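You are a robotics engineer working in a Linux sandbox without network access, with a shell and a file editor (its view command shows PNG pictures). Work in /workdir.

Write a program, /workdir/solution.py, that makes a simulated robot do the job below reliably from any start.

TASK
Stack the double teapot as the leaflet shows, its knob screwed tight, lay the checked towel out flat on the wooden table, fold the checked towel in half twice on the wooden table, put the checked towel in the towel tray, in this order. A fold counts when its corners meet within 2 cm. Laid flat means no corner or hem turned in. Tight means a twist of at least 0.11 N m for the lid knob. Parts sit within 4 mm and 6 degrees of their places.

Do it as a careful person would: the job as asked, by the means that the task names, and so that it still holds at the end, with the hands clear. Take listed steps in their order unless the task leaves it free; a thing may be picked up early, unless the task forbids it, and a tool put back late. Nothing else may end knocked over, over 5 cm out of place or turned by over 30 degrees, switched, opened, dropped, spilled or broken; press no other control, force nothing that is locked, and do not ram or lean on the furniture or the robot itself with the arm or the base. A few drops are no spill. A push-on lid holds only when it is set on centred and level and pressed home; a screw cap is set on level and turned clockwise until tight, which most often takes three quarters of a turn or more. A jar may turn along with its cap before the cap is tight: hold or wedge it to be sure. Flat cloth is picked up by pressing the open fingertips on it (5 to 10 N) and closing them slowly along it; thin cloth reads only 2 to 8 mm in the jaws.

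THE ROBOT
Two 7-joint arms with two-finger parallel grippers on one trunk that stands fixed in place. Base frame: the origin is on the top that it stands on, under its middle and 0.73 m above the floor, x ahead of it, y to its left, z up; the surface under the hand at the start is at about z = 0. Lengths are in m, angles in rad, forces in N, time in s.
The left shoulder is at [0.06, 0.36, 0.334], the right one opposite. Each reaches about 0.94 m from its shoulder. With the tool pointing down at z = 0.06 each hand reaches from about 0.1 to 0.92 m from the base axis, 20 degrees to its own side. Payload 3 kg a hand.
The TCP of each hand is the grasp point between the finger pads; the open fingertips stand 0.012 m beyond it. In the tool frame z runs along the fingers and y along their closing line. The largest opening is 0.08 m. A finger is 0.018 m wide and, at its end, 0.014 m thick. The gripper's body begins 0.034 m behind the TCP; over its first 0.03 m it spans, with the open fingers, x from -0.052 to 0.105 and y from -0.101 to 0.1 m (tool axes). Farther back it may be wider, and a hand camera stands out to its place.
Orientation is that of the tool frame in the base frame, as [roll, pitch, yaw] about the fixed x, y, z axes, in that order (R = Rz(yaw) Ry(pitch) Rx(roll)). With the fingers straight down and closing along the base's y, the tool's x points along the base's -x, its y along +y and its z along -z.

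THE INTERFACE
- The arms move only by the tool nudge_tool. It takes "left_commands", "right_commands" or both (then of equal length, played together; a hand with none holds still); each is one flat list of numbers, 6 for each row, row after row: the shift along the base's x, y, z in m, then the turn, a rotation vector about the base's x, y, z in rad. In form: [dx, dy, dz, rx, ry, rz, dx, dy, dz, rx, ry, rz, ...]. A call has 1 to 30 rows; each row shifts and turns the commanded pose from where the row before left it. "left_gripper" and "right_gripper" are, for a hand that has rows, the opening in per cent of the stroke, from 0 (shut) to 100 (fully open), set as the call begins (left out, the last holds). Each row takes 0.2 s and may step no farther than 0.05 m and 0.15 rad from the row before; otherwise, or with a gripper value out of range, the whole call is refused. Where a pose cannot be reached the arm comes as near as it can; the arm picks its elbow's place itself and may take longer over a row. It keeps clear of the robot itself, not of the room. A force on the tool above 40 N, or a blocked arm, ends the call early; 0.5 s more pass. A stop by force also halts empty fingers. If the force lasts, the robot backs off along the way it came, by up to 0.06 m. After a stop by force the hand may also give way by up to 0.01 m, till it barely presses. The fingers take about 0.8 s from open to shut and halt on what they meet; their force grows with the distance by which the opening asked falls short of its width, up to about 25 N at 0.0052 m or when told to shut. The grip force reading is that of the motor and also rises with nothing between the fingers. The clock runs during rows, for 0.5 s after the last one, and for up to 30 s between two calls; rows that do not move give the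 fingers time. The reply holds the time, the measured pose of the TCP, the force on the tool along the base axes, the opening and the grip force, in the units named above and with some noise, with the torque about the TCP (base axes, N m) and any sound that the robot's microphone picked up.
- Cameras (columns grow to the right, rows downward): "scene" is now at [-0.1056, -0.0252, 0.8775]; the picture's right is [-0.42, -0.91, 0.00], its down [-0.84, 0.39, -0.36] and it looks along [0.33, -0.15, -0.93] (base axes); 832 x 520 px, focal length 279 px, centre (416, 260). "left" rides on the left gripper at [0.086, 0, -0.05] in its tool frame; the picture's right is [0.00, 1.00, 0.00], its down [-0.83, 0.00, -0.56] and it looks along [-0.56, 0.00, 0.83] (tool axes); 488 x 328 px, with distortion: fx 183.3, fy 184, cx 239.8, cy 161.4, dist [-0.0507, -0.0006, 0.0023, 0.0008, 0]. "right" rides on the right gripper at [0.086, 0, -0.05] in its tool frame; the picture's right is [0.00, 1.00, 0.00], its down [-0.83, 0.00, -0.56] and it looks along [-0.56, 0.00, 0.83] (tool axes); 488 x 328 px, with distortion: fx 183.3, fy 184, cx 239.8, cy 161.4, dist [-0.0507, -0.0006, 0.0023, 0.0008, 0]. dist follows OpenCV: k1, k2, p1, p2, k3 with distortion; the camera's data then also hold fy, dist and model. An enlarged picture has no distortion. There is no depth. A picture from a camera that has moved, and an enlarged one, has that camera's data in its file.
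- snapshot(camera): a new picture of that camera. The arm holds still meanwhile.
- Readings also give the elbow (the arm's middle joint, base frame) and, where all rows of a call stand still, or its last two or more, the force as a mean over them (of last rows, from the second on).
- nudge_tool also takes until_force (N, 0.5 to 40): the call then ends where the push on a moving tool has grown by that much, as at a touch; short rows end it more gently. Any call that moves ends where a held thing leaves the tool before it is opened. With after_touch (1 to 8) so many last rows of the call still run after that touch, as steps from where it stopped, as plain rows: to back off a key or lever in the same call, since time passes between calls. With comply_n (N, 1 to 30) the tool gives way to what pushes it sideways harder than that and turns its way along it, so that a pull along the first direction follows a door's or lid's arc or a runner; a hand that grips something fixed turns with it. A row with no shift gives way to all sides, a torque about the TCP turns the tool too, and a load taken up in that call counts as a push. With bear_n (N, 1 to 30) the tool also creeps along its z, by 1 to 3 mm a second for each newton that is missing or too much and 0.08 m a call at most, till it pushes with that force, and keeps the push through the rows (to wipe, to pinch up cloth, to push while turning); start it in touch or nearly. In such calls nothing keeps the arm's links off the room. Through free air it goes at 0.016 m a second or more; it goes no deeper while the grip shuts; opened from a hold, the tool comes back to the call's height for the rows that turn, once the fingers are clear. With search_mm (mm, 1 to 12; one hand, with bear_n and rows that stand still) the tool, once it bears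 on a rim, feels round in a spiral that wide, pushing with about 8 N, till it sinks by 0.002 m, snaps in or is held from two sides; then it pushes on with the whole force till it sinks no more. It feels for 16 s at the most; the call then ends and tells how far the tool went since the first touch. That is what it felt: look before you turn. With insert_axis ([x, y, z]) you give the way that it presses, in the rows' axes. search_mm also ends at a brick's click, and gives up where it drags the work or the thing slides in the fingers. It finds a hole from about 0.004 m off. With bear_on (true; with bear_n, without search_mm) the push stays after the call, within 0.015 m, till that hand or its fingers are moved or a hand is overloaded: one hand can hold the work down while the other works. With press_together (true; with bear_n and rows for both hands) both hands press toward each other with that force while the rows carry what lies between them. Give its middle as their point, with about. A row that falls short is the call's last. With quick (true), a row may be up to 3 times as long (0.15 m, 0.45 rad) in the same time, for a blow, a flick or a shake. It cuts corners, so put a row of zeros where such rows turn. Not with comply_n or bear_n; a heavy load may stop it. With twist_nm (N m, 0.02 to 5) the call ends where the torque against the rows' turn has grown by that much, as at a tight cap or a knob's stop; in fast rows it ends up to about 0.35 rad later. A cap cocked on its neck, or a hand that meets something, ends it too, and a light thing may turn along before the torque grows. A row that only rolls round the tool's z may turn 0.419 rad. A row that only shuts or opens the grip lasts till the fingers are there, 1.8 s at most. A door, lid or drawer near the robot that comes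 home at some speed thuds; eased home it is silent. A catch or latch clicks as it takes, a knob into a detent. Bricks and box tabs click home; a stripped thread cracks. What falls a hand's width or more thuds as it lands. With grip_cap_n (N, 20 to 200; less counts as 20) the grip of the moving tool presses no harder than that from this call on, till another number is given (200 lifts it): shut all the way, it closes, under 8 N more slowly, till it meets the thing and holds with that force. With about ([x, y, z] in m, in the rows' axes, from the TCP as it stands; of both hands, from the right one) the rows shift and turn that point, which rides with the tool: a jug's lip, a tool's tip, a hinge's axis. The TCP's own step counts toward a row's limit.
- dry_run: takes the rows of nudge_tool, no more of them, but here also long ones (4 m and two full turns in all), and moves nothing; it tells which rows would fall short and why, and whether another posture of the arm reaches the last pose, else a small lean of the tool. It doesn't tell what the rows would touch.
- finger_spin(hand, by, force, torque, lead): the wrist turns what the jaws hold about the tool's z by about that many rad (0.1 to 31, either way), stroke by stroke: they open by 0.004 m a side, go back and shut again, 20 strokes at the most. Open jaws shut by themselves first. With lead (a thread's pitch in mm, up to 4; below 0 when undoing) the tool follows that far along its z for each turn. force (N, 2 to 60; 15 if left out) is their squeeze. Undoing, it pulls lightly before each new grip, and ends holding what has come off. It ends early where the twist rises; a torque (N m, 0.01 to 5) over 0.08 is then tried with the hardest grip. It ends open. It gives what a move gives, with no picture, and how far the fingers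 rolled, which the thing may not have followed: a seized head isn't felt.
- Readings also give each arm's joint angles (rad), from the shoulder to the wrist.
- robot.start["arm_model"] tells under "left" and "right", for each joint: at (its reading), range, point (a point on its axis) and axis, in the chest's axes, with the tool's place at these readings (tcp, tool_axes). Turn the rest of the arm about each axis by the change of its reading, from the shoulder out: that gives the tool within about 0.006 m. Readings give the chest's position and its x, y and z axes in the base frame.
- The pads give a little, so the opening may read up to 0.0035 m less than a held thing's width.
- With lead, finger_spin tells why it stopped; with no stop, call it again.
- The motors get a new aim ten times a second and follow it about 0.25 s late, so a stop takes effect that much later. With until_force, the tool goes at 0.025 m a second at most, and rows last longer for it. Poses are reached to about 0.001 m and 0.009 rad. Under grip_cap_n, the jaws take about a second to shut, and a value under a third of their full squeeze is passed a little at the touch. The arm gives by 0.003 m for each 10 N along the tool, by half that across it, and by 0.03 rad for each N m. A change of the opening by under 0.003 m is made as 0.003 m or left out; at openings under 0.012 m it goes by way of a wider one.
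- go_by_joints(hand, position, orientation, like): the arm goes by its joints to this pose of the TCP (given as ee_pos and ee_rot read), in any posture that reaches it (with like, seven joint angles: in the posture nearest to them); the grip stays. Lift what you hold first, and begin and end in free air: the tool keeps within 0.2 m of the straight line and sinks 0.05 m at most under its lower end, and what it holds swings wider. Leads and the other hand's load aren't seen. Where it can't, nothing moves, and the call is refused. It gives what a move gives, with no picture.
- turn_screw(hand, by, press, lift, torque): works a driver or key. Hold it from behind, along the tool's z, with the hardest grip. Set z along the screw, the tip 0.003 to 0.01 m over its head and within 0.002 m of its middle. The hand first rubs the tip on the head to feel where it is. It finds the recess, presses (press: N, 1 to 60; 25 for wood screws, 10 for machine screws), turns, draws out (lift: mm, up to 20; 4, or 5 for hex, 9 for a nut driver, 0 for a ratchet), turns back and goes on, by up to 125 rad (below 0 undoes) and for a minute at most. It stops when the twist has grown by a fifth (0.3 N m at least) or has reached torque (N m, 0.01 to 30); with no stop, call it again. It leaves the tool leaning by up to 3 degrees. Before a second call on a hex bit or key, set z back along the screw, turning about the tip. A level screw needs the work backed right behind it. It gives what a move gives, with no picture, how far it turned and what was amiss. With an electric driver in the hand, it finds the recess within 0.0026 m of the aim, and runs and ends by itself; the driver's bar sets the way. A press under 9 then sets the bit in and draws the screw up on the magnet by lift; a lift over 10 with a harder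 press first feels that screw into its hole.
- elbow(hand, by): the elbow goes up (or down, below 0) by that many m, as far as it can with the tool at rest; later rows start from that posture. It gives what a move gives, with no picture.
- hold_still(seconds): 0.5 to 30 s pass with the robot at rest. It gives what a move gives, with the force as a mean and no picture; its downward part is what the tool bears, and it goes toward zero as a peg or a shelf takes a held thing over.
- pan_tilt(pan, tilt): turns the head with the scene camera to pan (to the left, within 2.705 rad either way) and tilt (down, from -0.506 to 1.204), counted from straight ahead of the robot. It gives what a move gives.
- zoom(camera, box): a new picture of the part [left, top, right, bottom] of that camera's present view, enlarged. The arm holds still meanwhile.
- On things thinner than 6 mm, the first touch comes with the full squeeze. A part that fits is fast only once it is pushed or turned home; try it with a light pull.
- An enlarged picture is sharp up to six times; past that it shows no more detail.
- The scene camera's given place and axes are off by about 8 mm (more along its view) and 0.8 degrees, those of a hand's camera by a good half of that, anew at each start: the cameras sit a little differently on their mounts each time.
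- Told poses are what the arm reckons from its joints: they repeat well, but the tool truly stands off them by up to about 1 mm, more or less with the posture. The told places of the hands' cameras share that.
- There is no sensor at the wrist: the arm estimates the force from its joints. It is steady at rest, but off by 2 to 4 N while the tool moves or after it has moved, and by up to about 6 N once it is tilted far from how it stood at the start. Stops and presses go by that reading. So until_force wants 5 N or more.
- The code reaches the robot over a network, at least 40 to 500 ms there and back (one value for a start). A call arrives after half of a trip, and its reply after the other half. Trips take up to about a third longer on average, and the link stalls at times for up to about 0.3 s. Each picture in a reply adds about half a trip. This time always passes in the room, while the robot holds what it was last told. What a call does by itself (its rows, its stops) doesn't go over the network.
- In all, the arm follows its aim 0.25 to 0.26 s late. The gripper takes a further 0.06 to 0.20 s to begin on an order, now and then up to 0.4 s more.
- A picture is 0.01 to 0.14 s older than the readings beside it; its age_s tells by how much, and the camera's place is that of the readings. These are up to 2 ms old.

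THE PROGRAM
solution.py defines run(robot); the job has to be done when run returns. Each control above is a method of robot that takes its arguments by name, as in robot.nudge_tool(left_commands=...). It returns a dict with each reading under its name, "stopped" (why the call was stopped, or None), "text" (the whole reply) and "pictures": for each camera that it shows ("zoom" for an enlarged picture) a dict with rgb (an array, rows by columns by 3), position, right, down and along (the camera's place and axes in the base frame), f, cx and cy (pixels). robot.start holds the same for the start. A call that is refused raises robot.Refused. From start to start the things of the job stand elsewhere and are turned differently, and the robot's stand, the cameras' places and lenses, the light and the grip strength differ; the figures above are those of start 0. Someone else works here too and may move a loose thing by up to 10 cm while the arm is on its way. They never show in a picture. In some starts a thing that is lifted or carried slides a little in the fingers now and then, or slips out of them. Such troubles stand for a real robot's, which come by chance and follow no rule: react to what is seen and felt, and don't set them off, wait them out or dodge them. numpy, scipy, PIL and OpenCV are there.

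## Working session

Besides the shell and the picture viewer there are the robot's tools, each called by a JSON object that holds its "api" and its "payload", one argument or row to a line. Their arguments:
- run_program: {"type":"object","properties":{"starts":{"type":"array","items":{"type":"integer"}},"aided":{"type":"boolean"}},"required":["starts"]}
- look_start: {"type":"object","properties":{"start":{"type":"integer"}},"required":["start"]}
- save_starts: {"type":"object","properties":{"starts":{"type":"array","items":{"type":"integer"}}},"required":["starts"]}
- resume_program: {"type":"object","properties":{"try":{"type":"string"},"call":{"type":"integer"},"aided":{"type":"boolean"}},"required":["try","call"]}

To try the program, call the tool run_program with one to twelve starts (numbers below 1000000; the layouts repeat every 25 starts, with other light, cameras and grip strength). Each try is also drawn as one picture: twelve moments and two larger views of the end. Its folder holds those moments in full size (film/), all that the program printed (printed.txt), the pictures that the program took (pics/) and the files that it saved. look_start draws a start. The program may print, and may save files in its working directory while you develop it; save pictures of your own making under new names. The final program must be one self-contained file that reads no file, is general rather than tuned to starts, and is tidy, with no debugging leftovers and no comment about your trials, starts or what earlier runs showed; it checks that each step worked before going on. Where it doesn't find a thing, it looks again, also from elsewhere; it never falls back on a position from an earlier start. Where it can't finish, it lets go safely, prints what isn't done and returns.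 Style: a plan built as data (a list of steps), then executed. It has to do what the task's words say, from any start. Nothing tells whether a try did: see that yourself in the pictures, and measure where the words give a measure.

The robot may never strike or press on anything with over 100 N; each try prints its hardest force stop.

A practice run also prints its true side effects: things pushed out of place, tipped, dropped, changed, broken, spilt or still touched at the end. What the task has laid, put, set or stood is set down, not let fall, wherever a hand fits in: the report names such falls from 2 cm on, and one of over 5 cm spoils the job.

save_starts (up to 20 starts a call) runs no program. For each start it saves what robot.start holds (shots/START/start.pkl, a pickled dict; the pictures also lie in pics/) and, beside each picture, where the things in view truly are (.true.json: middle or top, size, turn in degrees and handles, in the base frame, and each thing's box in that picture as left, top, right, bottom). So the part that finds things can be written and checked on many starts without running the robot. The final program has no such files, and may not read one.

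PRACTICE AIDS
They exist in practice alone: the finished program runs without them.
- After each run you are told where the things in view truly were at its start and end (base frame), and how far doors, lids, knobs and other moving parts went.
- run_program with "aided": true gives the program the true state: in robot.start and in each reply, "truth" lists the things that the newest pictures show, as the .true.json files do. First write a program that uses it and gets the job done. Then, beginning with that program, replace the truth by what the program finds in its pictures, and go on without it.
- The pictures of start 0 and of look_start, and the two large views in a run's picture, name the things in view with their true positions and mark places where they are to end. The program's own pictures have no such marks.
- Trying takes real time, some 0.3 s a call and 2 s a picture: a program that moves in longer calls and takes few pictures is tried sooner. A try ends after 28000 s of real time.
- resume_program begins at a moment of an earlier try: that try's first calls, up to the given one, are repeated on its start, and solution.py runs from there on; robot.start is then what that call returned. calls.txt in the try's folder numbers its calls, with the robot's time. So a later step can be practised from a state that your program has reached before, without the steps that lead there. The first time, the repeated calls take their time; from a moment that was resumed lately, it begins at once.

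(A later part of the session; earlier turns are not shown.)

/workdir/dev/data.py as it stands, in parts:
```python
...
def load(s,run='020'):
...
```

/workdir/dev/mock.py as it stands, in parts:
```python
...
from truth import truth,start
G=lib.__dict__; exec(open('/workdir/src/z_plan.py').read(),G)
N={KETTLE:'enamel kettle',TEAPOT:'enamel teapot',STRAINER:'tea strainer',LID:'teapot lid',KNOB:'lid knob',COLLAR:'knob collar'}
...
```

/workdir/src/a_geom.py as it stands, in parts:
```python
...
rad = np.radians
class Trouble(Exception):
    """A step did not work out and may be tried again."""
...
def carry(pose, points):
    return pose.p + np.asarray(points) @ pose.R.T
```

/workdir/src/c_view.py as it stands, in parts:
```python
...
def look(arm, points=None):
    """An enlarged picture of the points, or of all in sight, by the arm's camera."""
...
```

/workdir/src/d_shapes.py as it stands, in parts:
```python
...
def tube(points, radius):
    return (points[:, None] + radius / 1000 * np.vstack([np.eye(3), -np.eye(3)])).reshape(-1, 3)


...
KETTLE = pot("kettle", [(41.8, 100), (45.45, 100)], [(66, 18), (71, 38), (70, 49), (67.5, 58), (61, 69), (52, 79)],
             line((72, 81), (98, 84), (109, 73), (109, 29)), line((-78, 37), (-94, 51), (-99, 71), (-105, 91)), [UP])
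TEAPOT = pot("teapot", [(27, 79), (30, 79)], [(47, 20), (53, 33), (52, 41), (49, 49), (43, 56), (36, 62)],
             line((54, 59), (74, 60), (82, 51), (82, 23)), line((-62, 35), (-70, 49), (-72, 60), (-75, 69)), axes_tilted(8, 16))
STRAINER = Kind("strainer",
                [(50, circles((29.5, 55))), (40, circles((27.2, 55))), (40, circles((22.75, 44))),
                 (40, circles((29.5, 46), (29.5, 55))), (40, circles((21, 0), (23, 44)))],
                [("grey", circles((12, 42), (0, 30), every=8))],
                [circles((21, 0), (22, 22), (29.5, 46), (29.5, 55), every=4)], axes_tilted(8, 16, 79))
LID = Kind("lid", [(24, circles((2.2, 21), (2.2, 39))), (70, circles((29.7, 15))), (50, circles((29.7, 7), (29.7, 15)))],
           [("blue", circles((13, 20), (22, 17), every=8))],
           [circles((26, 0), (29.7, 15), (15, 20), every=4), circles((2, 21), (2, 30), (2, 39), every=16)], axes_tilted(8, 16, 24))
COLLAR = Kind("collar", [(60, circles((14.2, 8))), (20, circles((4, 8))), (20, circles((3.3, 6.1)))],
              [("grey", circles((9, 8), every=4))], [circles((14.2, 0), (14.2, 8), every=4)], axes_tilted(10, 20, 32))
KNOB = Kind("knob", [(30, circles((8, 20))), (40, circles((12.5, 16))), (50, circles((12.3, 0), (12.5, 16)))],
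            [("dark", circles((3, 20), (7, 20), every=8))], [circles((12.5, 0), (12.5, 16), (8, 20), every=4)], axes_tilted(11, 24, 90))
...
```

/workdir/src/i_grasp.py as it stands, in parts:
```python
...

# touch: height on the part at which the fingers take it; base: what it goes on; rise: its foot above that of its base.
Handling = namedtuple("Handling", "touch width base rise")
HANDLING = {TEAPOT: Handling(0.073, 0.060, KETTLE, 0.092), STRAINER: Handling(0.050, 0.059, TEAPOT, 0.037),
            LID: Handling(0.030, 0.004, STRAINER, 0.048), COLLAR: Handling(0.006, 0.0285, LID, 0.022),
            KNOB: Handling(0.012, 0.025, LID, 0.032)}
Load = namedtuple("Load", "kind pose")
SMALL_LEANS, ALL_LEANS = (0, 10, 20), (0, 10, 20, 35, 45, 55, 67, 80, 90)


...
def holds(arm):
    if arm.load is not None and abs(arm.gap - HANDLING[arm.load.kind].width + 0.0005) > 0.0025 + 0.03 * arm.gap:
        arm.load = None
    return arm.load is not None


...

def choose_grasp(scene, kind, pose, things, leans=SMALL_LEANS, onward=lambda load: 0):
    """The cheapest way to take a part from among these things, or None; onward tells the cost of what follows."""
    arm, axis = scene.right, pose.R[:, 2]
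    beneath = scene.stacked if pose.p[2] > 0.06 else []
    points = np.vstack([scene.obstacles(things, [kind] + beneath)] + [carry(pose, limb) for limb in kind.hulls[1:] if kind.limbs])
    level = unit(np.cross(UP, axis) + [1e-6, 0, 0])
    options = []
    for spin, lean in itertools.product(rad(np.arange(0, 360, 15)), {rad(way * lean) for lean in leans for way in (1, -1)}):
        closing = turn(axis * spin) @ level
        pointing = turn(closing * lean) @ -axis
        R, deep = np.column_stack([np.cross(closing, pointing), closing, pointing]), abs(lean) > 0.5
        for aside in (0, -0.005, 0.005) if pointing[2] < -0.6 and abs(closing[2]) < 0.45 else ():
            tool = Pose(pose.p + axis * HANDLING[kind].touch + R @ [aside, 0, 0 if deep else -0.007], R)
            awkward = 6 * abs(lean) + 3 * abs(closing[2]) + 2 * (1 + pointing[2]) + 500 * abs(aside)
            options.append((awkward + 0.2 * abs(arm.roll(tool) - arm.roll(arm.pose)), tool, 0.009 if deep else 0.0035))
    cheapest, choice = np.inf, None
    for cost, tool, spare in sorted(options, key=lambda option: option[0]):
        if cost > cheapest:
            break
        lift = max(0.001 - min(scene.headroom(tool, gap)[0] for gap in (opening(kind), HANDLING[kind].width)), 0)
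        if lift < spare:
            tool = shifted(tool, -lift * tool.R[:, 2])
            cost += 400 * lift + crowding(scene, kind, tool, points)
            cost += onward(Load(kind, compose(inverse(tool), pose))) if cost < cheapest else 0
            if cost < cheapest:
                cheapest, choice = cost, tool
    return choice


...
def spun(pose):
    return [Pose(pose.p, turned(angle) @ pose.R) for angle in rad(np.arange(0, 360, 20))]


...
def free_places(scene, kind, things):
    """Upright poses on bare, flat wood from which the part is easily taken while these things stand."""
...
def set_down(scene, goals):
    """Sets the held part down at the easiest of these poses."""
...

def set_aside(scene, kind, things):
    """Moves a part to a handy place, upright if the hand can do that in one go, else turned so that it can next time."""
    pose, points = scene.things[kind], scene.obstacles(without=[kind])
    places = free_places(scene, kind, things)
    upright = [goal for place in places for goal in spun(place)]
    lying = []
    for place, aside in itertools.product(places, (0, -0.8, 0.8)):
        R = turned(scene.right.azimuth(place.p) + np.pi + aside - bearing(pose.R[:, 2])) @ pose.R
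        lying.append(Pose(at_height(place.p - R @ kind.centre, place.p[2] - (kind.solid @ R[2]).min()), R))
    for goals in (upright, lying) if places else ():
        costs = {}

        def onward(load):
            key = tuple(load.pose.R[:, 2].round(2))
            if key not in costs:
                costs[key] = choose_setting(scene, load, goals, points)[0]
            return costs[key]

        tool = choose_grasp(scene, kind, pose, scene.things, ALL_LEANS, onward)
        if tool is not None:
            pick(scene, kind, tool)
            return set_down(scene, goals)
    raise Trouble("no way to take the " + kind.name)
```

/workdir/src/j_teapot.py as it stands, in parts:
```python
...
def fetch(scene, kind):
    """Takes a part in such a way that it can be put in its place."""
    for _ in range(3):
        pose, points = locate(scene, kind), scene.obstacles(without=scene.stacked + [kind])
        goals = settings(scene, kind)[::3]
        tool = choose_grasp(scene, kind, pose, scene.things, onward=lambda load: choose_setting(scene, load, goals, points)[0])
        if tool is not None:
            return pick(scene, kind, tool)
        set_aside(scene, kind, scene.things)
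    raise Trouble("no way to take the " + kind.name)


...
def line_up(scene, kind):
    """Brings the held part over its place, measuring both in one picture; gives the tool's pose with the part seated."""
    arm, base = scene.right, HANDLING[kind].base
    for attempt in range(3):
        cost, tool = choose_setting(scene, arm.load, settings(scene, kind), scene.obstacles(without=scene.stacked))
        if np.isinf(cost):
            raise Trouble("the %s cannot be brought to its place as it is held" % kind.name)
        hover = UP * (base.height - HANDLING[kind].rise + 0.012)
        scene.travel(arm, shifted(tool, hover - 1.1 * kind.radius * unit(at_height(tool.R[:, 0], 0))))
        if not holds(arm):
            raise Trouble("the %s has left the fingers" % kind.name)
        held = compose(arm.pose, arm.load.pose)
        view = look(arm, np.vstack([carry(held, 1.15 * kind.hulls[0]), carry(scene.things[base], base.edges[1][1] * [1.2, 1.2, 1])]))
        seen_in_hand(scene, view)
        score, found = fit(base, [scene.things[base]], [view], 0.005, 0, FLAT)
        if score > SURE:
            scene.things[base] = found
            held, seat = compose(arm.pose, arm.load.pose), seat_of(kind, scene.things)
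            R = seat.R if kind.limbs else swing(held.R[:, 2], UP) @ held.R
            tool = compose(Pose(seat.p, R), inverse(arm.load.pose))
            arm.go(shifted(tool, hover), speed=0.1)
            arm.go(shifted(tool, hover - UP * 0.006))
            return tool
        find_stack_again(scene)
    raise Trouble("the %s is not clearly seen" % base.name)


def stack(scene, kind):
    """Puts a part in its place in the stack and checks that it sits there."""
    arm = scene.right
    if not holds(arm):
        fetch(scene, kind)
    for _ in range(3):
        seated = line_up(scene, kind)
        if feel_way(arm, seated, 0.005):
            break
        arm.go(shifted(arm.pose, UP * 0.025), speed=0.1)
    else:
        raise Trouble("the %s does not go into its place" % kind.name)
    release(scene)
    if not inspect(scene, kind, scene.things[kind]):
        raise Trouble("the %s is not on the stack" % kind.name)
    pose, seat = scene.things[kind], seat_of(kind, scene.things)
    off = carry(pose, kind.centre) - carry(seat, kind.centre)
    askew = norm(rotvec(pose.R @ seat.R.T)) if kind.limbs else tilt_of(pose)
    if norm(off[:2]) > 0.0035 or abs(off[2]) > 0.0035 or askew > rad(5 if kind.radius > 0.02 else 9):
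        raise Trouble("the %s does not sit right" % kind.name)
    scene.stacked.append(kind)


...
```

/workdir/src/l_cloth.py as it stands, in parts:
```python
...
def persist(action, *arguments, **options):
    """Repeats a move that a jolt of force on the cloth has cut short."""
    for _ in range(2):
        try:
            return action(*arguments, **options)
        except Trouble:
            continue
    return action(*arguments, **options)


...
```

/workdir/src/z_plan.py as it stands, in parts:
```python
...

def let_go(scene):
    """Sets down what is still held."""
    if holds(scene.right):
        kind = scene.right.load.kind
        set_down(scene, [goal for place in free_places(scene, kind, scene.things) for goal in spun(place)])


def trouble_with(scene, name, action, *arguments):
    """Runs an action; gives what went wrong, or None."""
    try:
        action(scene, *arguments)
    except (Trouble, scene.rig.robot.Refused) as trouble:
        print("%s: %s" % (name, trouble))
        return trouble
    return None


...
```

View /workdir/pics/m0.png

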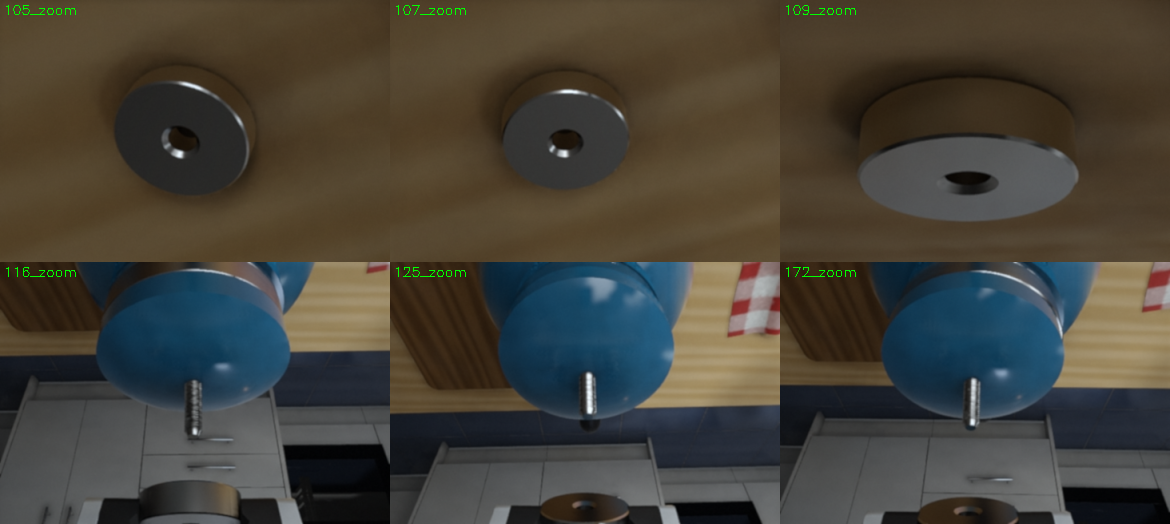

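```bash
cd /workdir && python - <<'EOF'
p='src/i_grasp.py'; s=open(p).read()
s=s.replace('''# touch: height on the part at which the fingers take it; base: what it goes on; rise: its foot above that of its base.
Handling = namedtuple("Handling", "touch width base rise")
HANDLING = {TEAPOT: Handling(0.073, 0.060, KETTLE, 0.092), STRAINER: Handling(0.050, 0.059, TEAPOT, 0.037),
            LID: Handling(0.030, 0.004, STRAINER, 0.048), COLLAR: Handling(0.006, 0.0285, LID, 0.022),
            KNOB: Handling(0.012, 0.025, LID, 0.032)}
Load = namedtuple("Load", "kind pose")
SMALL_LEANS, ALL_LEANS = (0, 10, 20), (0, 10, 20, 35, 45, 55, 67, 80, 90)
''','''# touch: height on the part at which the fingers take it; base: what it goes on; rise: its foot above that of its base;
# leans: angles between the hand and its axis at which it is held well enough to be stacked.
Handling = namedtuple("Handling", "touch width base rise leans")
ALL_LEANS = (0, 10, 20, 35, 45, 55, 67, 80, 90)
HANDLING = {TEAPOT: Handling(0.073, 0.060, KETTLE, 0.092, ALL_LEANS[:3]), STRAINER: Handling(0.050, 0.059, TEAPOT, 0.037, ALL_LEANS[:3]),
            LID: Handling(0.030, 0.004, STRAINER, 0.048, ALL_LEANS[:3]), COLLAR: Handling(0.006, 0.0285, LID, 0.022, ALL_LEANS[:1]),
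            KNOB: Handling(0.012, 0.025, LID, 0.032, ALL_LEANS[:2])}
Load = namedtuple("Load", "kind pose")
''')
s=s.replace("def choose_grasp(scene, kind, pose, things, leans=SMALL_LEANS, onward=lambda load: 0):","def choose_grasp(scene, kind, pose, things, leans=(), onward=lambda load: 0):")
s=s.replace("{rad(way * lean) for lean in leans for way in (1, -1)}","{rad(way * lean) for lean in leans or HANDLING[kind].leans for way in (1, -1)}")
s=s.replace('''def set_aside(scene, kind, things):''','''def let_go(scene):
    """Sets down what is still held."""
    if holds(scene.right):
        set_down(scene, [goal for place in free_places(scene, scene.right.load.kind, scene.things) for goal in spun(place)])


def set_aside(scene, kind, things):''')
open(p,'w').write(s)
p='src/z_plan.py'; s=open(p).read()
a=s.index('def let_go'); b=s.index('def trouble_with'); s=s[:a]+s[b:]
open(p,'w').write(s)
p='src/j_teapot.py'; s=open(p).read()
s=s.replace('''    for _ in range(3):
        seated = line_up(scene, kind)''','''    for _ in range(2):
        seated = line_up(scene, kind)''')
s=s.replace('''    else:
        raise Trouble("the %s does not go into its place" % kind.name)''','''    else:
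        let_go(scene)
        raise Trouble("the %s does not go into its place" % kind.name)''')
s=s.replace("view = look(arm, np.vstack([carry(held, 1.15 * kind.hulls[0]), carry(","view = look(arm, np.vstack([tube(carry(held, kind.hulls[0]), 7), carry(")
open(p,'w').write(s)
EOF
cat runs/100_start37/log.txt | tail -12 | cut -c1-200; awk 'NR%6==1 || $1>236{print $1,"|",$9,$10,$11,$12,$13,$14,$15,"|",$19,$20,$21,"|",$25,$26,$27}' runs/100_start37/joints.txt | head -60
```

```text
426    call 271  ['right(row 2: joint 6, 7 at its end (1 is at the shoulder); short by 0.014 m and '] [0.4267, -0.1547, 0.1376]
426 TROUBLE backing off | the right arm falls short c269-271
428    call 273  ['right(row 1: joint 6, 7 at its end (1 is at the shoulder); short by 0.02 m and 0'] [0.4263, -0.154, 0.1385]
428 TROUBLE fold the towel again | the right arm falls short c271-273
430    call 275  ['right(row 2: joint 6, 7 at its end (1 is at the shoulder); short by 0.014 m and '] [0.4247, -0.1551, 0.1435]
430 TROUBLE backing off | the right arm falls short c273-275
431    call 277  ['right(row 1: joint 6, 7 at its end (1 is at the shoulder); short by 0.019 m and '] [0.424, -0.1544, 0.1457]
431 TROUBLE fold the towel again | the right arm falls short c275-277
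433    call 279  ['right(row 2: joint 6, 7 at its end (1 is at the shoulder); short by 0.014 m and '] [0.4222, -0.1559, 0.1506]
433 TROUBLE backing off | the right arm falls short c277-279
434    call 281  ['right(row 1: joint 6, 7 at its end (1 is at the shoulder); short by 0.019 m and '] [0.4217, -0.1552, 0.1522]
434 TROUBLE fold the towel again | the right arm falls short c279-281
1 | 0.134 -0.061 0.122 1.752 0.007 1.648 -0.178 | 0.543 -0.23 0.47 | 0.121 -0.342 0.654
17 | 0.176 0.086 -0.068 1.862 -0.119 1.354 -0.634 | 0.61 -0.322 0.36 | 0.168 -0.346 0.642
29 | -0.061 0.405 -0.084 1.897 0.035 0.836 -0.86 | 0.684 -0.448 0.191 | 0.259 -0.379 0.592
38 | 0.08 0.73 -0.389 1.599 0.398 1.056 0.824 | 0.704 -0.503 0.115 | 0.329 -0.37 0.519
45 | 0.136 0.023 -0.052 2.386 0.021 0.724 -1.597 | 0.556 -0.318 0.212 | 0.15 -0.352 0.648
56 | 0.215 1.112 -0.155 0.937 0.091 1.173 -0.691 | 0.826 -0.269 0.088 | 0.375 -0.304 0.401
63 | 0.243 -0.077 -0.18 2.44 0.183 0.663 -0.949 | 0.557 -0.317 0.245 | 0.118 -0.361 0.655
71 | 0.098 1.077 -0.127 0.878 0.124 1.192 -0.354 | 0.852 -0.333 0.139 | 0.377 -0.339 0.412
80 | 0.002 1.068 -0.063 1.122 0.201 0.801 -0.651 | 0.856 -0.38 0.067 | 0.377 -0.365 0.414
87 | 0.103 -0.127 -0.035 2.491 0.159 0.606 -0.634 | 0.551 -0.319 0.254 | 0.102 -0.359 0.658
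98 | 0.37 0.637 0.168 2.021 -0.162 0.471 -0.459 | 0.571 -0.046 0.037 | 0.291 -0.256 0.54
105 | 0.056 -0.014 0.021 2.318 0.054 0.873 -0.442 | 0.558 -0.316 0.246 | 0.138 -0.354 0.651
113 | 0.143 0.744 0.079 1.532 -0.065 0.869 -0.105 | 0.753 -0.214 0.119 | 0.331 -0.314 0.511
122 | -0.244 0.927 0.604 1.611 -0.661 0.82 -3.016 | 0.717 -0.178 0.048 | 0.356 -0.386 0.47
129 | -0.716 -0.108 0.799 2.337 0.099 0.867 -3.019 | 0.556 -0.315 0.268 | 0.116 -0.331 0.654
137 | -0.667 -0.019 0.756 2.356 0.026 0.798 -3.269 | 0.557 -0.315 0.235 | 0.138 -0.349 0.651
143 | -0.534 -0.016 0.627 2.358 0.016 0.792 1.946 | 0.557 -0.313 0.234 | 0.138 -0.35 0.651
149 | -0.291 -0.01 0.384 2.36 0.007 0.794 1.909 | 0.556 -0.313 0.233 | 0.139 -0.351 0.651
155 | -0.148 -0.012 0.239 2.356 0.003 0.798 1.897 | 0.557 -0.315 0.235 | 0.138 -0.352 0.651
161 | -0.061 -0.009 0.152 2.36 0.002 0.789 1.899 | 0.557 -0.315 0.232 | 0.14 -0.352 0.651
167 | -0.003 -0.016 0.094 2.358 0.005 0.794 -3.297 | 0.557 -0.315 0.236 | 0.137 -0.353 0.651
173 | -0.007 0.003 0.099 2.363 0.0 0.778 0.003 | 0.556 -0.314 0.226 | 0.143 -0.352 0.65
179 | 0.012 0.0 0.077 2.36 -0.003 0.785 0.003 | 0.557 -0.315 0.228 | 0.142 -0.353 0.65
185 | 0.016 -0.086 0.077 2.313 -0.002 0.909 0.01 | 0.557 -0.315 0.281 | 0.115 -0.353 0.656
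193 | 0.131 -0.002 0.204 3.004 -0.264 0.276 -0.241 | 0.317 -0.262 0.064 | 0.137 -0.333 0.65
200 | 0.215 0.246 -0.014 2.944 -0.709 0.093 0.075 | 0.308 -0.266 0.016 | 0.214 -0.328 0.62
207 | 0.264 0.667 0.246 2.03 -0.614 0.517 -1.354 | 0.567 -0.073 0.019 | 0.304 -0.273 0.533
214 | 0.229 0.585 0.305 2.023 -0.555 0.609 -1.407 | 0.576 -0.064 0.066 | 0.288 -0.281 0.554
222 | 0.103 0.443 0.197 2.539 -0.456 0.185 1.524 | 0.462 -0.193 0.014 | 0.266 -0.322 0.585
229 | 0.054 0.602 0.415 2.107 -0.466 0.52 1.599 | 0.561 -0.088 0.048 | 0.299 -0.314 0.552
236 | 0.185 0.328 0.7 2.609 -0.744 0.377 0.827 | 0.282 -0.01 0.064 | 0.209 -0.278 0.613
237 | 0.183 0.328 0.702 2.611 -0.744 0.375 0.826 | 0.282 -0.01 0.064 | 0.209 -0.278 0.613
239 | 0.272 0.41 0.588 2.573 -0.878 0.346 0.927 | 0.282 -0.01 0.039 | 0.23 -0.265 0.596
240 | 0.272 0.408 0.586 2.573 -0.878 0.346 0.929 | 0.282 -0.01 0.039 | 0.23 -0.265 0.597
241 | 0.48 0.454 0.375 2.548 -0.874 0.264 0.939 | 0.282 -0.01 0.015 | 0.23 -0.237 0.584
242 | 0.478 0.456 0.375 2.548 -0.874 0.258 0.934 | 0.282 -0.01 0.015 | 0.231 -0.238 0.584
243 | 0.469 0.452 0.361 2.555 -0.887 0.248 0.929 | 0.288 -0.016 0.014 | 0.231 -0.24 0.585
244 | 0.459 0.447 0.358 2.559 -0.885 0.253 0.915 | 0.293 -0.021 0.014 | 0.232 -0.243 0.586
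245 | 0.454 0.443 0.349 2.562 -0.892 0.248 0.908 | 0.297 -0.026 0.014 | 0.233 -0.245 0.586
246 | 0.433 0.442 0.347 2.567 -0.89 0.243 0.885 | 0.303 -0.032 0.015 | 0.234 -0.249 0.587
247 | 0.422 0.438 0.342 2.571 -0.892 0.239 0.869 | 0.308 -0.036 0.015 | 0.235 -0.251 0.587
248 | 0.422 0.438 0.342 2.571 -0.892 0.239 0.869 | 0.308 -0.036 0.015 | 0.235 -0.251 0.587
249 | 0.386 0.408 0.38 2.588 -0.845 0.257 0.827 | 0.308 -0.038 0.024 | 0.23 -0.258 0.594
251 | 0.606 0.284 0.094 2.644 -1.285 0.017 1.234 | 0.308 -0.038 0.06 | 0.193 -0.258 0.614
252 | 0.176 0.014 0.628 2.836 -0.213 0.087 0.255 | 0.328 -0.058 0.12 | 0.122 -0.3 0.649
254 | 0.581 0.283 -0.017 2.676 -1.161 -0.058 0.939 | 0.345 -0.073 0.061 | 0.201 -0.269 0.615
255 | 0.988 0.473 -0.494 2.595 -1.258 -0.279 1.054 | 0.366 -0.095 0.027 | 0.207 -0.208 0.582
257 | 0.86 0.482 -0.463 2.56 -1.353 -0.283 1.054 | 0.388 -0.118 0.026 | 0.226 -0.223 0.58
259 | 0.761 0.461 -0.372 2.539 -1.457 -0.232 1.136 | 0.389 -0.118 0.028 | 0.232 -0.237 0.583
260 | 0.714 0.55 -0.492 2.384 -1.766 -0.351 1.337 | 0.437 -0.168 0.028 | 0.257 -0.241 0.565
261 | 0.822 0.529 -0.597 2.365 -1.888 -0.401 1.487 | 0.436 -0.168 0.048 | 0.243 -0.232 0.573
263 | 1.044 0.475 -0.819 2.325 -2.114 -0.511 1.752 | 0.436 -0.168 0.098 | 0.21 -0.222 0.589
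264 | 1.044 0.476 -0.819 2.323 -2.112 -0.511 1.752 | 0.436 -0.168 0.098 | 0.21 -0.222 0.589
265 | 1.136 0.449 -0.836 2.238 -2.365 -0.569 2.08 | 0.43 -0.153 0.125 | 0.194 -0.216 0.595
266 | 1.136 0.449 -0.836 2.238 -2.365 -0.571 2.08 | 0.43 -0.153 0.125 | 0.194 -0.216 0.595
267 | 1.145 0.428 -0.846 2.248 -2.377 -0.565 2.077 | 0.429 -0.154 0.13 | 0.191 -0.221 0.599
268 | 1.145 0.428 -0.846 2.248 -2.377 -0.567 2.077 | 0.429 -0.154 0.13 | 0.191 -0.221 0.599
269 | 1.152 0.426 -0.85 2.248 -2.381 -0.567 2.082 | 0.428 -0.153 0.131 | 0.19 -0.221 0.599
270 | 1.154 0.426 -0.852 2.248 -2.382 -0.569 2.084 | 0.428 -0.154 0.132 | 0.19 -0.221 0.599
271 | 1.169 0.403 -0.867 2.258 -2.396 -0.565 2.091 | 0.427 -0.155 0.138 | 0.186 -0.225 0.604
```

```bash
cd /workdir && cat src/l_cloth.py src/m_towel.py
```

```text
# ---------------------------------------------------------------- handling cloth

TIPS, PINCH = 0.012, 0.05
CLOTH_GAP = 0.0012
# A scoop: the opening, how much higher the inner fingertip stands, how far the hand sinks after its touch and while it closes.
Scoop = namedtuple("Scoop", "gap step press sink")
END_SCOOP, SPINE_SCOOP = Scoop(0.076, 0.0036, 0.002, 0.0008), Scoop(0.076, 0.0, 0.002, 0.0)


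def grip_at(point, camera, lean=0.0):
    """The hand with its fingertips on a point of the table, its camera on the given side and its fingers leaning that way."""
    pointing = leaning(camera, lean)
    return Pose(at_height(point, 0.002) - TIPS * pointing, tool_rot(bearing(camera), pointing))


def workable(scene, arm, grip, points):
    poses = [grip, within_reach(arm, shifted(grip, UP * 0.05))]
    return arm.reaches(grip) and all(scene.room(arm, pose, PINCH, points) > 0.008 for pose in poses)


def persist(action, *arguments, **options):
    """Repeats a move that a jolt of force on the cloth has cut short."""
    for _ in range(2):
        try:
            return action(*arguments, **options)
        except Trouble:
            continue
    return action(*arguments, **options)


def approach(scene, grips, gap=PINCH):
    """Brings the hands over their grips, and checks that the towel still lies there as it was seen."""
    for arm in sorted(grips, key=lambda arm: arm is scene.left):
        scene.travel(arm, within_reach(arm, shifted(grips[arm], UP * 0.05)), gap=gap)
    if scene.right in grips and not scene.outline.still_lies(scene.right, grips[scene.right].p):
        raise Trouble("the towel is no longer where it was")
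    scene.rig.follow({arm: [shifted(grip, UP * 0.025)] for arm, grip in grips.items()})


def press_on(arm, grip, layers=1):
    """Lowers the fingertips till they bear on the cloth."""
    def lower(force):
        drop = arm.pose.p[2] - grip.p[2] + 0.007
        arm.nudge(-UP * drop, int(drop / 0.003) + 1, until_force=force)

    for force in (5, 6, 7, 8, 10):
        persist(lower, force)
        if arm.pose.p[2] < grip.p[2] + 0.002 + 0.002 * layers:
            return
    raise Trouble("the fingers met something above the towel")


def pinch(scene, grips, layers=1, depth=0.001):
    """Presses the open fingertips on the cloth, closes them all at once and checks that each hand has some."""
    for arm, grip in grips.items():
        press_on(arm, grip, layers)
    persist(scene.rig.play, {arm: [np.r_[-UP * depth, 0, 0, 0]] for arm in grips})
    note(grips)
    persist(scene.rig.play, {arm: [np.zeros(6)] for arm in grips}, gap=0)
    scene.rig.play({arm: [np.r_[UP * 0.006, 0, 0, 0]] * 2 for arm in grips})
    check_held(grips)


def scoop_grip(kind, edge, outward, camera, lean=0.0):
    """The hand with one fingertip on the layers and the other, a little lower, on the table just outside their edge."""
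    tilt = kind.step / (kind.gap + 0.014)
    pointing = unit(-UP - tilt * outward + np.tan(lean) * camera)
    height = (kind.gap / 2 + 0.014) * tilt + 0.009 * abs(lean)
    return Pose(at_height(edge - (kind.gap / 2 - 0.008) * outward, height) - TIPS * pointing, tool_rot(bearing(camera), pointing))


def scoop(scene, kind, grips, outward, steps=5):
    """Pins the layers with the inner finger while the outer one sweeps their edge up against it."""
    approach(scene, grips, kind.gap)
    for arm, grip in grips.items():
        press_on(arm, grip, 3)
    persist(scene.rig.play, {arm: [np.r_[-kind.press * UP, 0, 0, 0]] for arm in grips})
    note(grips)
    row = np.r_[-(outward * kind.gap / 2 + UP * kind.sink) / (2 * steps), 0, 0, 0]
    for gap in np.linspace(kind.gap, 0, steps + 1)[1:]:
        persist(scene.rig.play, {arm: [row] * 2 for arm in grips}, gap=gap)
    persist(scene.rig.play, {arm: [np.zeros(6)] for arm in grips})
    scene.rig.play({arm: [np.r_[UP * 0.006, 0, 0, 0]] * 2 for arm in grips})
    check_held(grips)


def check_held(arms):
    if any(arm.gap < CLOTH_GAP for arm in arms):
        raise Trouble("the towel is not between the fingers")


def lift(scene, arms, **options):
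    scene.rig.follow({arm: [within_reach(arm, shifted(arm.pose, UP * 0.05))] for arm in arms}, speed=0.1, **options)


def let_lie(scene, arms, gap, way=0 * UP):
    """Opens the fingers and lifts them off the cloth; with a way, only the finger on that side moves."""
    shifts = {arm: level(arm.pose.R[:, 1]) * np.sign(arm.pose.R[:, 1] @ way) * gap / 2 for arm in arms}
    persist(scene.rig.play, {arm: [np.r_[shift / 3, 0, 0, 0]] * 3 + [np.zeros(6)] for arm, shift in shifts.items()}, gap=gap)
    lift(scene, arms)


def put_down(scene):
    """Lays down whatever the fingers still have of the towel, so that it trails behind them."""
    table, arms = scene.table, [arm for arm in scene.arms if arm.load is None and CLOTH_GAP <= arm.gap < 0.014]
    if arms:
        run = max(min(min(table.edge - 0.05 - arm.pose.p @ table.out, arm.pose.p[2] - 0.04) for arm in arms), 0)
        goals = {arm: Pose(at_height(arm.pose.p + run * table.out, min(arm.pose.p[2], 0.04)), swing(arm.pose.R[:, 1], level(arm.pose.R[:, 1])) @ arm.pose.R)
                 for arm in arms}
        scene.rig.follow({arm: [within_reach(arm, goal)] for arm, goal in goals.items()}, speed=0.1)
        let_lie(scene, arms, PINCH)


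def slide(scene, arm, path):
    """Slides the cloth under the fingertips along a path."""
    scene.travel(arm, shifted(path[0], UP * 0.03), gap=PINCH)
    press_on(arm, path[0], 2)
    height = arm.pose.p[2] - 0.0005
    for goal in path[1:]:
        persist(arm.go, Pose(at_height(goal.p, height), goal.R), speed=0.05)
    lift(scene, [arm])


class Hold:
    """The hands that hold the towel, moved as one; way is the level direction in which they will lay it down."""

    def __init__(self, scene, arms, way=None, slack=0.0):
        self.rig, self.middle = scene.rig, np.mean([arm.pose.p for arm in arms], axis=0)
        self.way = np.cross(UP, level(arms[1].pose.p - arms[0].pose.p)) if way is None else way
        frame = inverse(self.frame(self.middle, self.way, 0))
        self.hands = {arm: compose(frame, shifted(arm.pose, slack / 2 * unit(self.middle - arm.pose.p))) for arm in arms}

    @staticmethod
    def frame(middle, way, lean):
        return Pose(middle, turned(bearing(way)) @ turn([0, rad(lean), 0]))

    def poses(self, middle, way, lean=0):
        """The hands' poses; with a lean, in degrees, their fingers trail behind."""
        return {arm: compose(self.frame(middle, way, lean), own) for arm, own in self.hands.items()}

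    def reaches(self, *stop):
        return all(arm.reaches(pose) for arm, pose in self.poses(*stop).items())

    def paths(self, stops):
        return {arm: [self.poses(*stop)[arm] for stop in stops] for arm in self.hands}

    def move(self, *stops, speed=0.12):
        self.rig.follow(self.paths(stops), speed=speed)
        check_held(self.hands)

    def drape(self, end, way, length, least_lean, drag=0.015, speed=0.08):
        """Lets the hanging cloth touch down, drags its lower end so that it trails, and lays it out behind the hands."""
        for spared, lean in itertools.product((0, 0.015, 0.03), range(least_lean, 70, 10)):
            top = at_height(end - (length + drag - spared) * way, length + 0.02)
            stops = [(top, way, lean), (top + (drag + 0.03) * way - 0.05 * UP, way, lean), (at_height(end - 0.02 * way, 0.05), way), (end, way)]
            if self.reaches(*stops[0]) and self.rig.allows(self.paths(stops)):
                break
        else:
            raise Trouble("the arms have no room to lay the towel out")
        chosen(spared, lean)
        self.move(stops[0])
        self.move(*stops[1:3], speed=speed)
        self.move(stops[3], speed=0.04)


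# ---------------------------------------------------------------- the towel

SPLAY = rad(12)
Form = namedtuple("Form", "name width depth slack bluntness")
SPREAD = Form("lying flat", SHORT, LONG, 0.016, 0.012)
HALVED = Form("neatly folded once", SHORT + 0.01, LONG / 2, 0.03, 0.03)
QUARTERED = Form("neatly folded twice", 0.15, 0.2, 0.025, 0.03)


def lane_ends(scene):
    """How far along the table the free lane between the tray and the teapot begins and ends."""
    along = scene.table.along
    last = scene.things[KETTLE].p @ along - KETTLE.radius
    return last - 0.41 if scene.tray is None else (carry(scene.tray, TRAY_RIM) @ along).max(), last


def lane(scene):
    first, last = lane_ends(scene)
    return min((first + last - 0.011) / 2, last - 0.216)


def in_lane(scene, back, height):
    """The point of the lane that is so far back from the table's edge."""
    return lane(scene) * scene.table.along + (scene.table.edge - back) * scene.table.out + UP * height


def look_at_towel(scene, reach=0.25):
    scene.outline = see_towel(scene, reach)
    return scene.outline.quadrangle(scene.table.along)


def lies(scene, form):
    """Whether the towel, as last seen, has this form."""
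    corners = scene.outline.quadrangle(scene.table.along)
    return (np.abs(sides_of(corners) - [form.width, form.depth] * 2).max() < form.slack and scene.outline.misfit(corners) < 0.024
            and max(map(scene.outline.blunt, corners)) < form.bluntness)


def expect(scene, form):
    """The corners of the towel, which an earlier step should have given this form."""
    if scene.outline is None:
        look_at_towel(scene)
    if not lies(scene, form):
        raise Undone("the towel is not " + form.name)
    return scene.outline.quadrangle(scene.table.along)


def confirm(scene, form):
    look_at_towel(scene, 0.07 + max(form.width, form.depth) * 0.45)
    if not lies(scene, form):
        raise Trouble("the towel is not " + form.name)


def hem_axes(ends, side):
    """At the hem's left (0) or right (1) corner: the direction out along the hem, and that into the towel."""
    return level(ends[side] - ends[1 - side]), np.cross(level(ends[1] - ends[0]), UP)


def hem_grip(scene, side, ends, points, leans=(0, 8), askew=(0, 15, -15, 30, 45)):
    """A grip across the hem at one of its corners, or None if that side's hand cannot work there."""
    outward, inward = hem_axes(ends, side)
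    options = (grip_at(ends[side] + 0.015 * inward - 0.016 * outward, turned(rad(angle) * (1 - 2 * side)) @ outward, rad(lean))
               for angle, lean in sorted(itertools.product(askew, leans), key=lambda option: abs(option[0]) + 2 * option[1]))
    return next((grip for grip in options if workable(scene, scene.arms[side], grip, points)), None)


def shift_hem(scene, ends, points):
    """Swings the hem by its left corner and draws it along, till both hands can take it; gives the corners' new places."""
    outward, inward = hem_axes(ends, 0)
    presses = [grip_at(ends[0] + 0.045 * inward - 0.03 * outward, camera) for camera in (outward, -outward)]
    for angle, pull in sorted(itertools.product(rad(np.arange(-20, 81, 5)), np.arange(0, 0.16, 0.02)), key=lambda move: 0.3 * abs(move[0]) + move[1]):
        def moved(pose, length):
            return Pose(ends[1] + (pose.p + length * outward - ends[1]) @ turned(angle).T, turned(angle) @ pose.R)

        places = [moved(Pose(ends, np.eye(3)), pull - spare).p for spare in (0, 0.02)]
        if places[0][0] @ scene.table.out < scene.table.edge - 0.015 and all(
                hem_grip(scene, side, place, points, (0,), (0, 15)) for place in places for side in (0, 1)):
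            for press in presses:
                path = [press, moved(press, 0), moved(press, pull)]
                if all(workable(scene, scene.right, pose, points) for pose in path):
                    slide(scene, scene.right, path)
                    return places[0]
    raise Trouble("the towel's hem is out of reach")


def take_hem(scene):
    """Takes a short side of the towel by its corners."""
    table, outline, points = scene.table, scene.outline, scene.obstacles()
    hems = [outline.quadrangle(table.along)[[3, 2]]] if outline.area > 0.9 * LONG * SHORT else []
    hems = [ends for ends in hems + outline.hems() if level(ends[1] - ends[0]) @ (table.along - table.out) > 0.4]
    if not hems:
        raise Trouble("no short side of the towel lies open")
    ends = hems[0]
    for _ in range(4):
        grips = [hem_grip(scene, side, ends, points) for side in (0, 1)]
        if None not in grips:
            grips = dict(zip(scene.arms, grips))
            approach(scene, grips)
            return pinch(scene, grips)
        ends = shift_hem(scene, ends, points)
        look_at_towel(scene)
        ends = np.array([scene.outline.corner_near(end) for end in ends])
    raise Trouble("the towel's hem is out of reach")


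def lay_flat(scene):
    """Hangs the towel from a short side, lays it out toward the table's edge and pats down what the fingers have creased."""
    table, arms = scene.table, scene.arms
    if scene.towel is None:
        scene.towel = in_lane(scene, 0.2, 0)
    look_at_towel(scene)
    if lies(scene, SPREAD):
        return
    take_hem(scene)
    hold = Hold(scene, arms, slack=0.002)
    halfway = unit(hold.way + table.out)
    hold.move((in_lane(scene, 0.13, 0.2), halfway), (in_lane(scene, 0.06, 0.41), table.out, 10), speed=0.15)
    hold.drape(in_lane(scene, 0.055, 0.018), table.out, LONG - 0.015, 35, speed=0.12)
    creases = {arm: Pose(at_height(arm.pose.p + 0.012 * table.out, TIPS + 0.004), arm.pose.R) for arm in arms}
    stage(scene, "laid")
    let_lie(scene, arms, PINCH, table.out)
    scene.rig.follow({arm: [shifted(pose, UP * 0.03)] for arm, pose in creases.items()}, gap=0)
    persist(scene.rig.follow, {arm: [pose] for arm, pose in creases.items()}, speed=0.05)
    lift(scene, arms, gap=PINCH)
    scene.towel = in_lane(scene, 0.22, 0)
    confirm(scene, SPREAD)


TUNE = dict(short=0.059, inset=0.019, z=0.026, sweep=(0.016,), room=0.15, off=0.025)


def fold_once(scene):
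    """Lifts the flat towel by the middles of its long sides and lays it down doubled, its crease toward the table's edge."""
    table, arms, corners = scene.table, scene.arms, expect(scene, SPREAD)
    ends = (corners[:2] + corners[[3, 2]]) / 2 + 0.001 * table.out
    across = level(ends[1] - ends[0])
    grips = {arm: grip_at(end + side * 0.014 * across, -across) for arm, end, side in zip(arms, ends, (1, -1))}
    approach(scene, grips)
    pinch(scene, grips, 1, 0.0015)
    hold = Hold(scene, arms)
    hold.move((at_height(hold.middle, 0.22), hold.way), speed=0.1)
    hold.drape(in_lane(scene, 0.05, 0.025), table.out, LONG / 2, 20, 0.04)
    let_lie(scene, arms, PINCH)
    scene.towel = in_lane(scene, 0.13, 0)
    confirm(scene, HALVED)


def fold_twice(scene):
    """Takes the doubled towel's end, draws it clear of the teapot and lays it over on the other end."""
    table, arms, left, right = scene.table, scene.arms, scene.left, scene.right
    corners = expect(scene, HALVED)
    way, across = level(corners[1] - corners[0]), level(corners[3] - corners[0])
    outward = np.cross(UP, across)
    scoop(scene, END_SCOOP, {left: scoop_grip(END_SCOOP, corners[3] - 0.016 * across, outward, across, -SPLAY),
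                             right: scoop_grip(END_SCOOP, corners[0] + 0.016 * across, outward, -across)}, outward)
    scene.rig.follow({arm: [Pose(at_height(arm.pose.p, 0.06), grip_at(0 * UP, side * across, -SPLAY).R)] for arm, side in zip(arms, (1, -1))}, speed=0.06)
    hold = Hold(scene, arms, -outward)
    drag = max(corners[1] @ table.along + TUNE["room"] - lane_ends(scene)[1], 0.0)
    start, mirrored = at_height(hold.middle - drag * way, 0.06), 2 * (hold.way @ way) * way - hold.way
    hold.move((start, hold.way), (at_height(start + 0.11 * way, 0.12), way), speed=0.08)
    corner = corner_in_view(right, corners[1] - (drag + 0.005) * way)
    seen(scene, corner)
    aside = np.cross(UP, way)
    end = at_height(corner - TUNE["short"] * way + TUNE["inset"] * aside - hold.poses(0 * UP, mirrored)[right].p, TUNE["z"])
    hold.move((end - 0.03 * way + 0.035 * UP, mirrored), speed=0.08)
    hold.move((end, mirrored), speed=0.04)
    stage(scene, "end")
    scene.rig.play({arm: [np.r_[way * 0.066 / 8, 0, 0, 0]] * 4 for arm in arms}, gap=0.066)
    stage(scene, "open")
    for height in TUNE["sweep"]:
        low = at_height(end, TIPS + height)
        scene.rig.follow({arm: [hold.poses(at_height(low, z) + 0.033 * way, mirrored)[arm] for z in (low[2],)] for arm in arms}, speed=0.05)
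        persist(scene.rig.follow, {arm: [pose] for arm, pose in hold.poses(low + (TUNE["short"] + 0.033 + 0.01) * way, mirrored).items()}, speed=0.05)
        scene.rig.follow({arm: [shifted(arm.pose, 0.02 * UP)] for arm in arms})
        stage(scene, "swept %s" % height)
    lift(scene, arms)
    scene.towel = at_height(end - 0.02 * way, 0)
    confirm(scene, QUARTERED)


def look_at_tray(scene, along=0.12, out=0.03):
    table = scene.table
    expected = in_lane(scene, 0.2, 0) - 0.31 * table.along if scene.tray is None else scene.tray.p
    scene.travel(scene.left, PARKED, gap=STROKE)
    scene.travel(scene.right, overhead(scene, expected + along * table.along + out * table.out, 0.42), gap=STROKE)
    return look_at_patch(scene, expected, 0.26, 0.26)


def find_the_tray(scene):
    """Measures the tray's place from above."""
    for along, out in ((0.12, 0.03), (0.2, 0.06), (0.2, -0.08)):
        tray = find_tray([look_at_tray(scene, along, out)])
        if tray is not None:
            scene.tray = tray
            return
    raise Trouble("the tray is not in view")


def put_in_tray(scene):
    """Takes the folded towel by its spine and draws it over the rim into the tray."""
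    arm, corners = scene.right, expect(scene, QUARTERED)
    across = level(corners[3] - corners[0])
    outward = np.cross(UP, across)
    middle = corners.mean(0) - 0.03 * across
    spine = scene.outline.points[np.abs((scene.outline.points - middle) @ across) < 0.01]
    spine = middle + outward * ((spine - middle) @ outward).max()
    find_the_tray(scene)
    scoop(scene, SPINE_SCOOP, {arm: scoop_grip(SPINE_SCOOP, spine, outward, -across)}, outward, 3)
    hold = Hold(scene, [arm], outward)
    way = scene.tray.R[:, 0] * np.sign(scene.tray.R[:, 0] @ outward)
    rim = scene.tray.p - TRAY_HALF[0] * way - 0.02 * np.cross(way, UP)

    def stop(depth, height):
        return at_height(rim + depth * way, height), way

    hold.move(stop(-0.06, 0.035), stop(-0.04, 0.075), stop(0.02, 0.075), speed=0.05)
    stage(scene, "up")
    for depth in np.arange(0.11, 0.06, -0.01):
        stops = [stop(depth - 0.02, 0.06), stop(depth, 0.032), stop(depth + 0.02, 0.03), stop(depth + 0.01, 0.07)]
        if scene.rig.allows(hold.paths(stops)):
            break
    hold.move(*stops[:2], speed=0.05)
    stage(scene, "in")
    press_on(arm, Pose(at_height(arm.pose.p, 0.018), arm.pose.R), 3)
    let_lie(scene, [arm], 0.04, way)
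    scene.towel = scene.tray.p
    scene.outline = Outline(look_at_tray(scene), scene.tray.p, 0.2)
    stage(scene, "free")
    if (np.abs(carry(inverse(scene.tray), scene.outline.points)[:, :2]) > TRAY_HALF + 0.008).any():
        raise Trouble("the towel is not wholly in the tray")


def chosen(*a):
    pass


def seen(scene, corner):
    pass


def stage(scene, label):
    pass


def peek(arm):
    pass


def note(grips):
    pass
```

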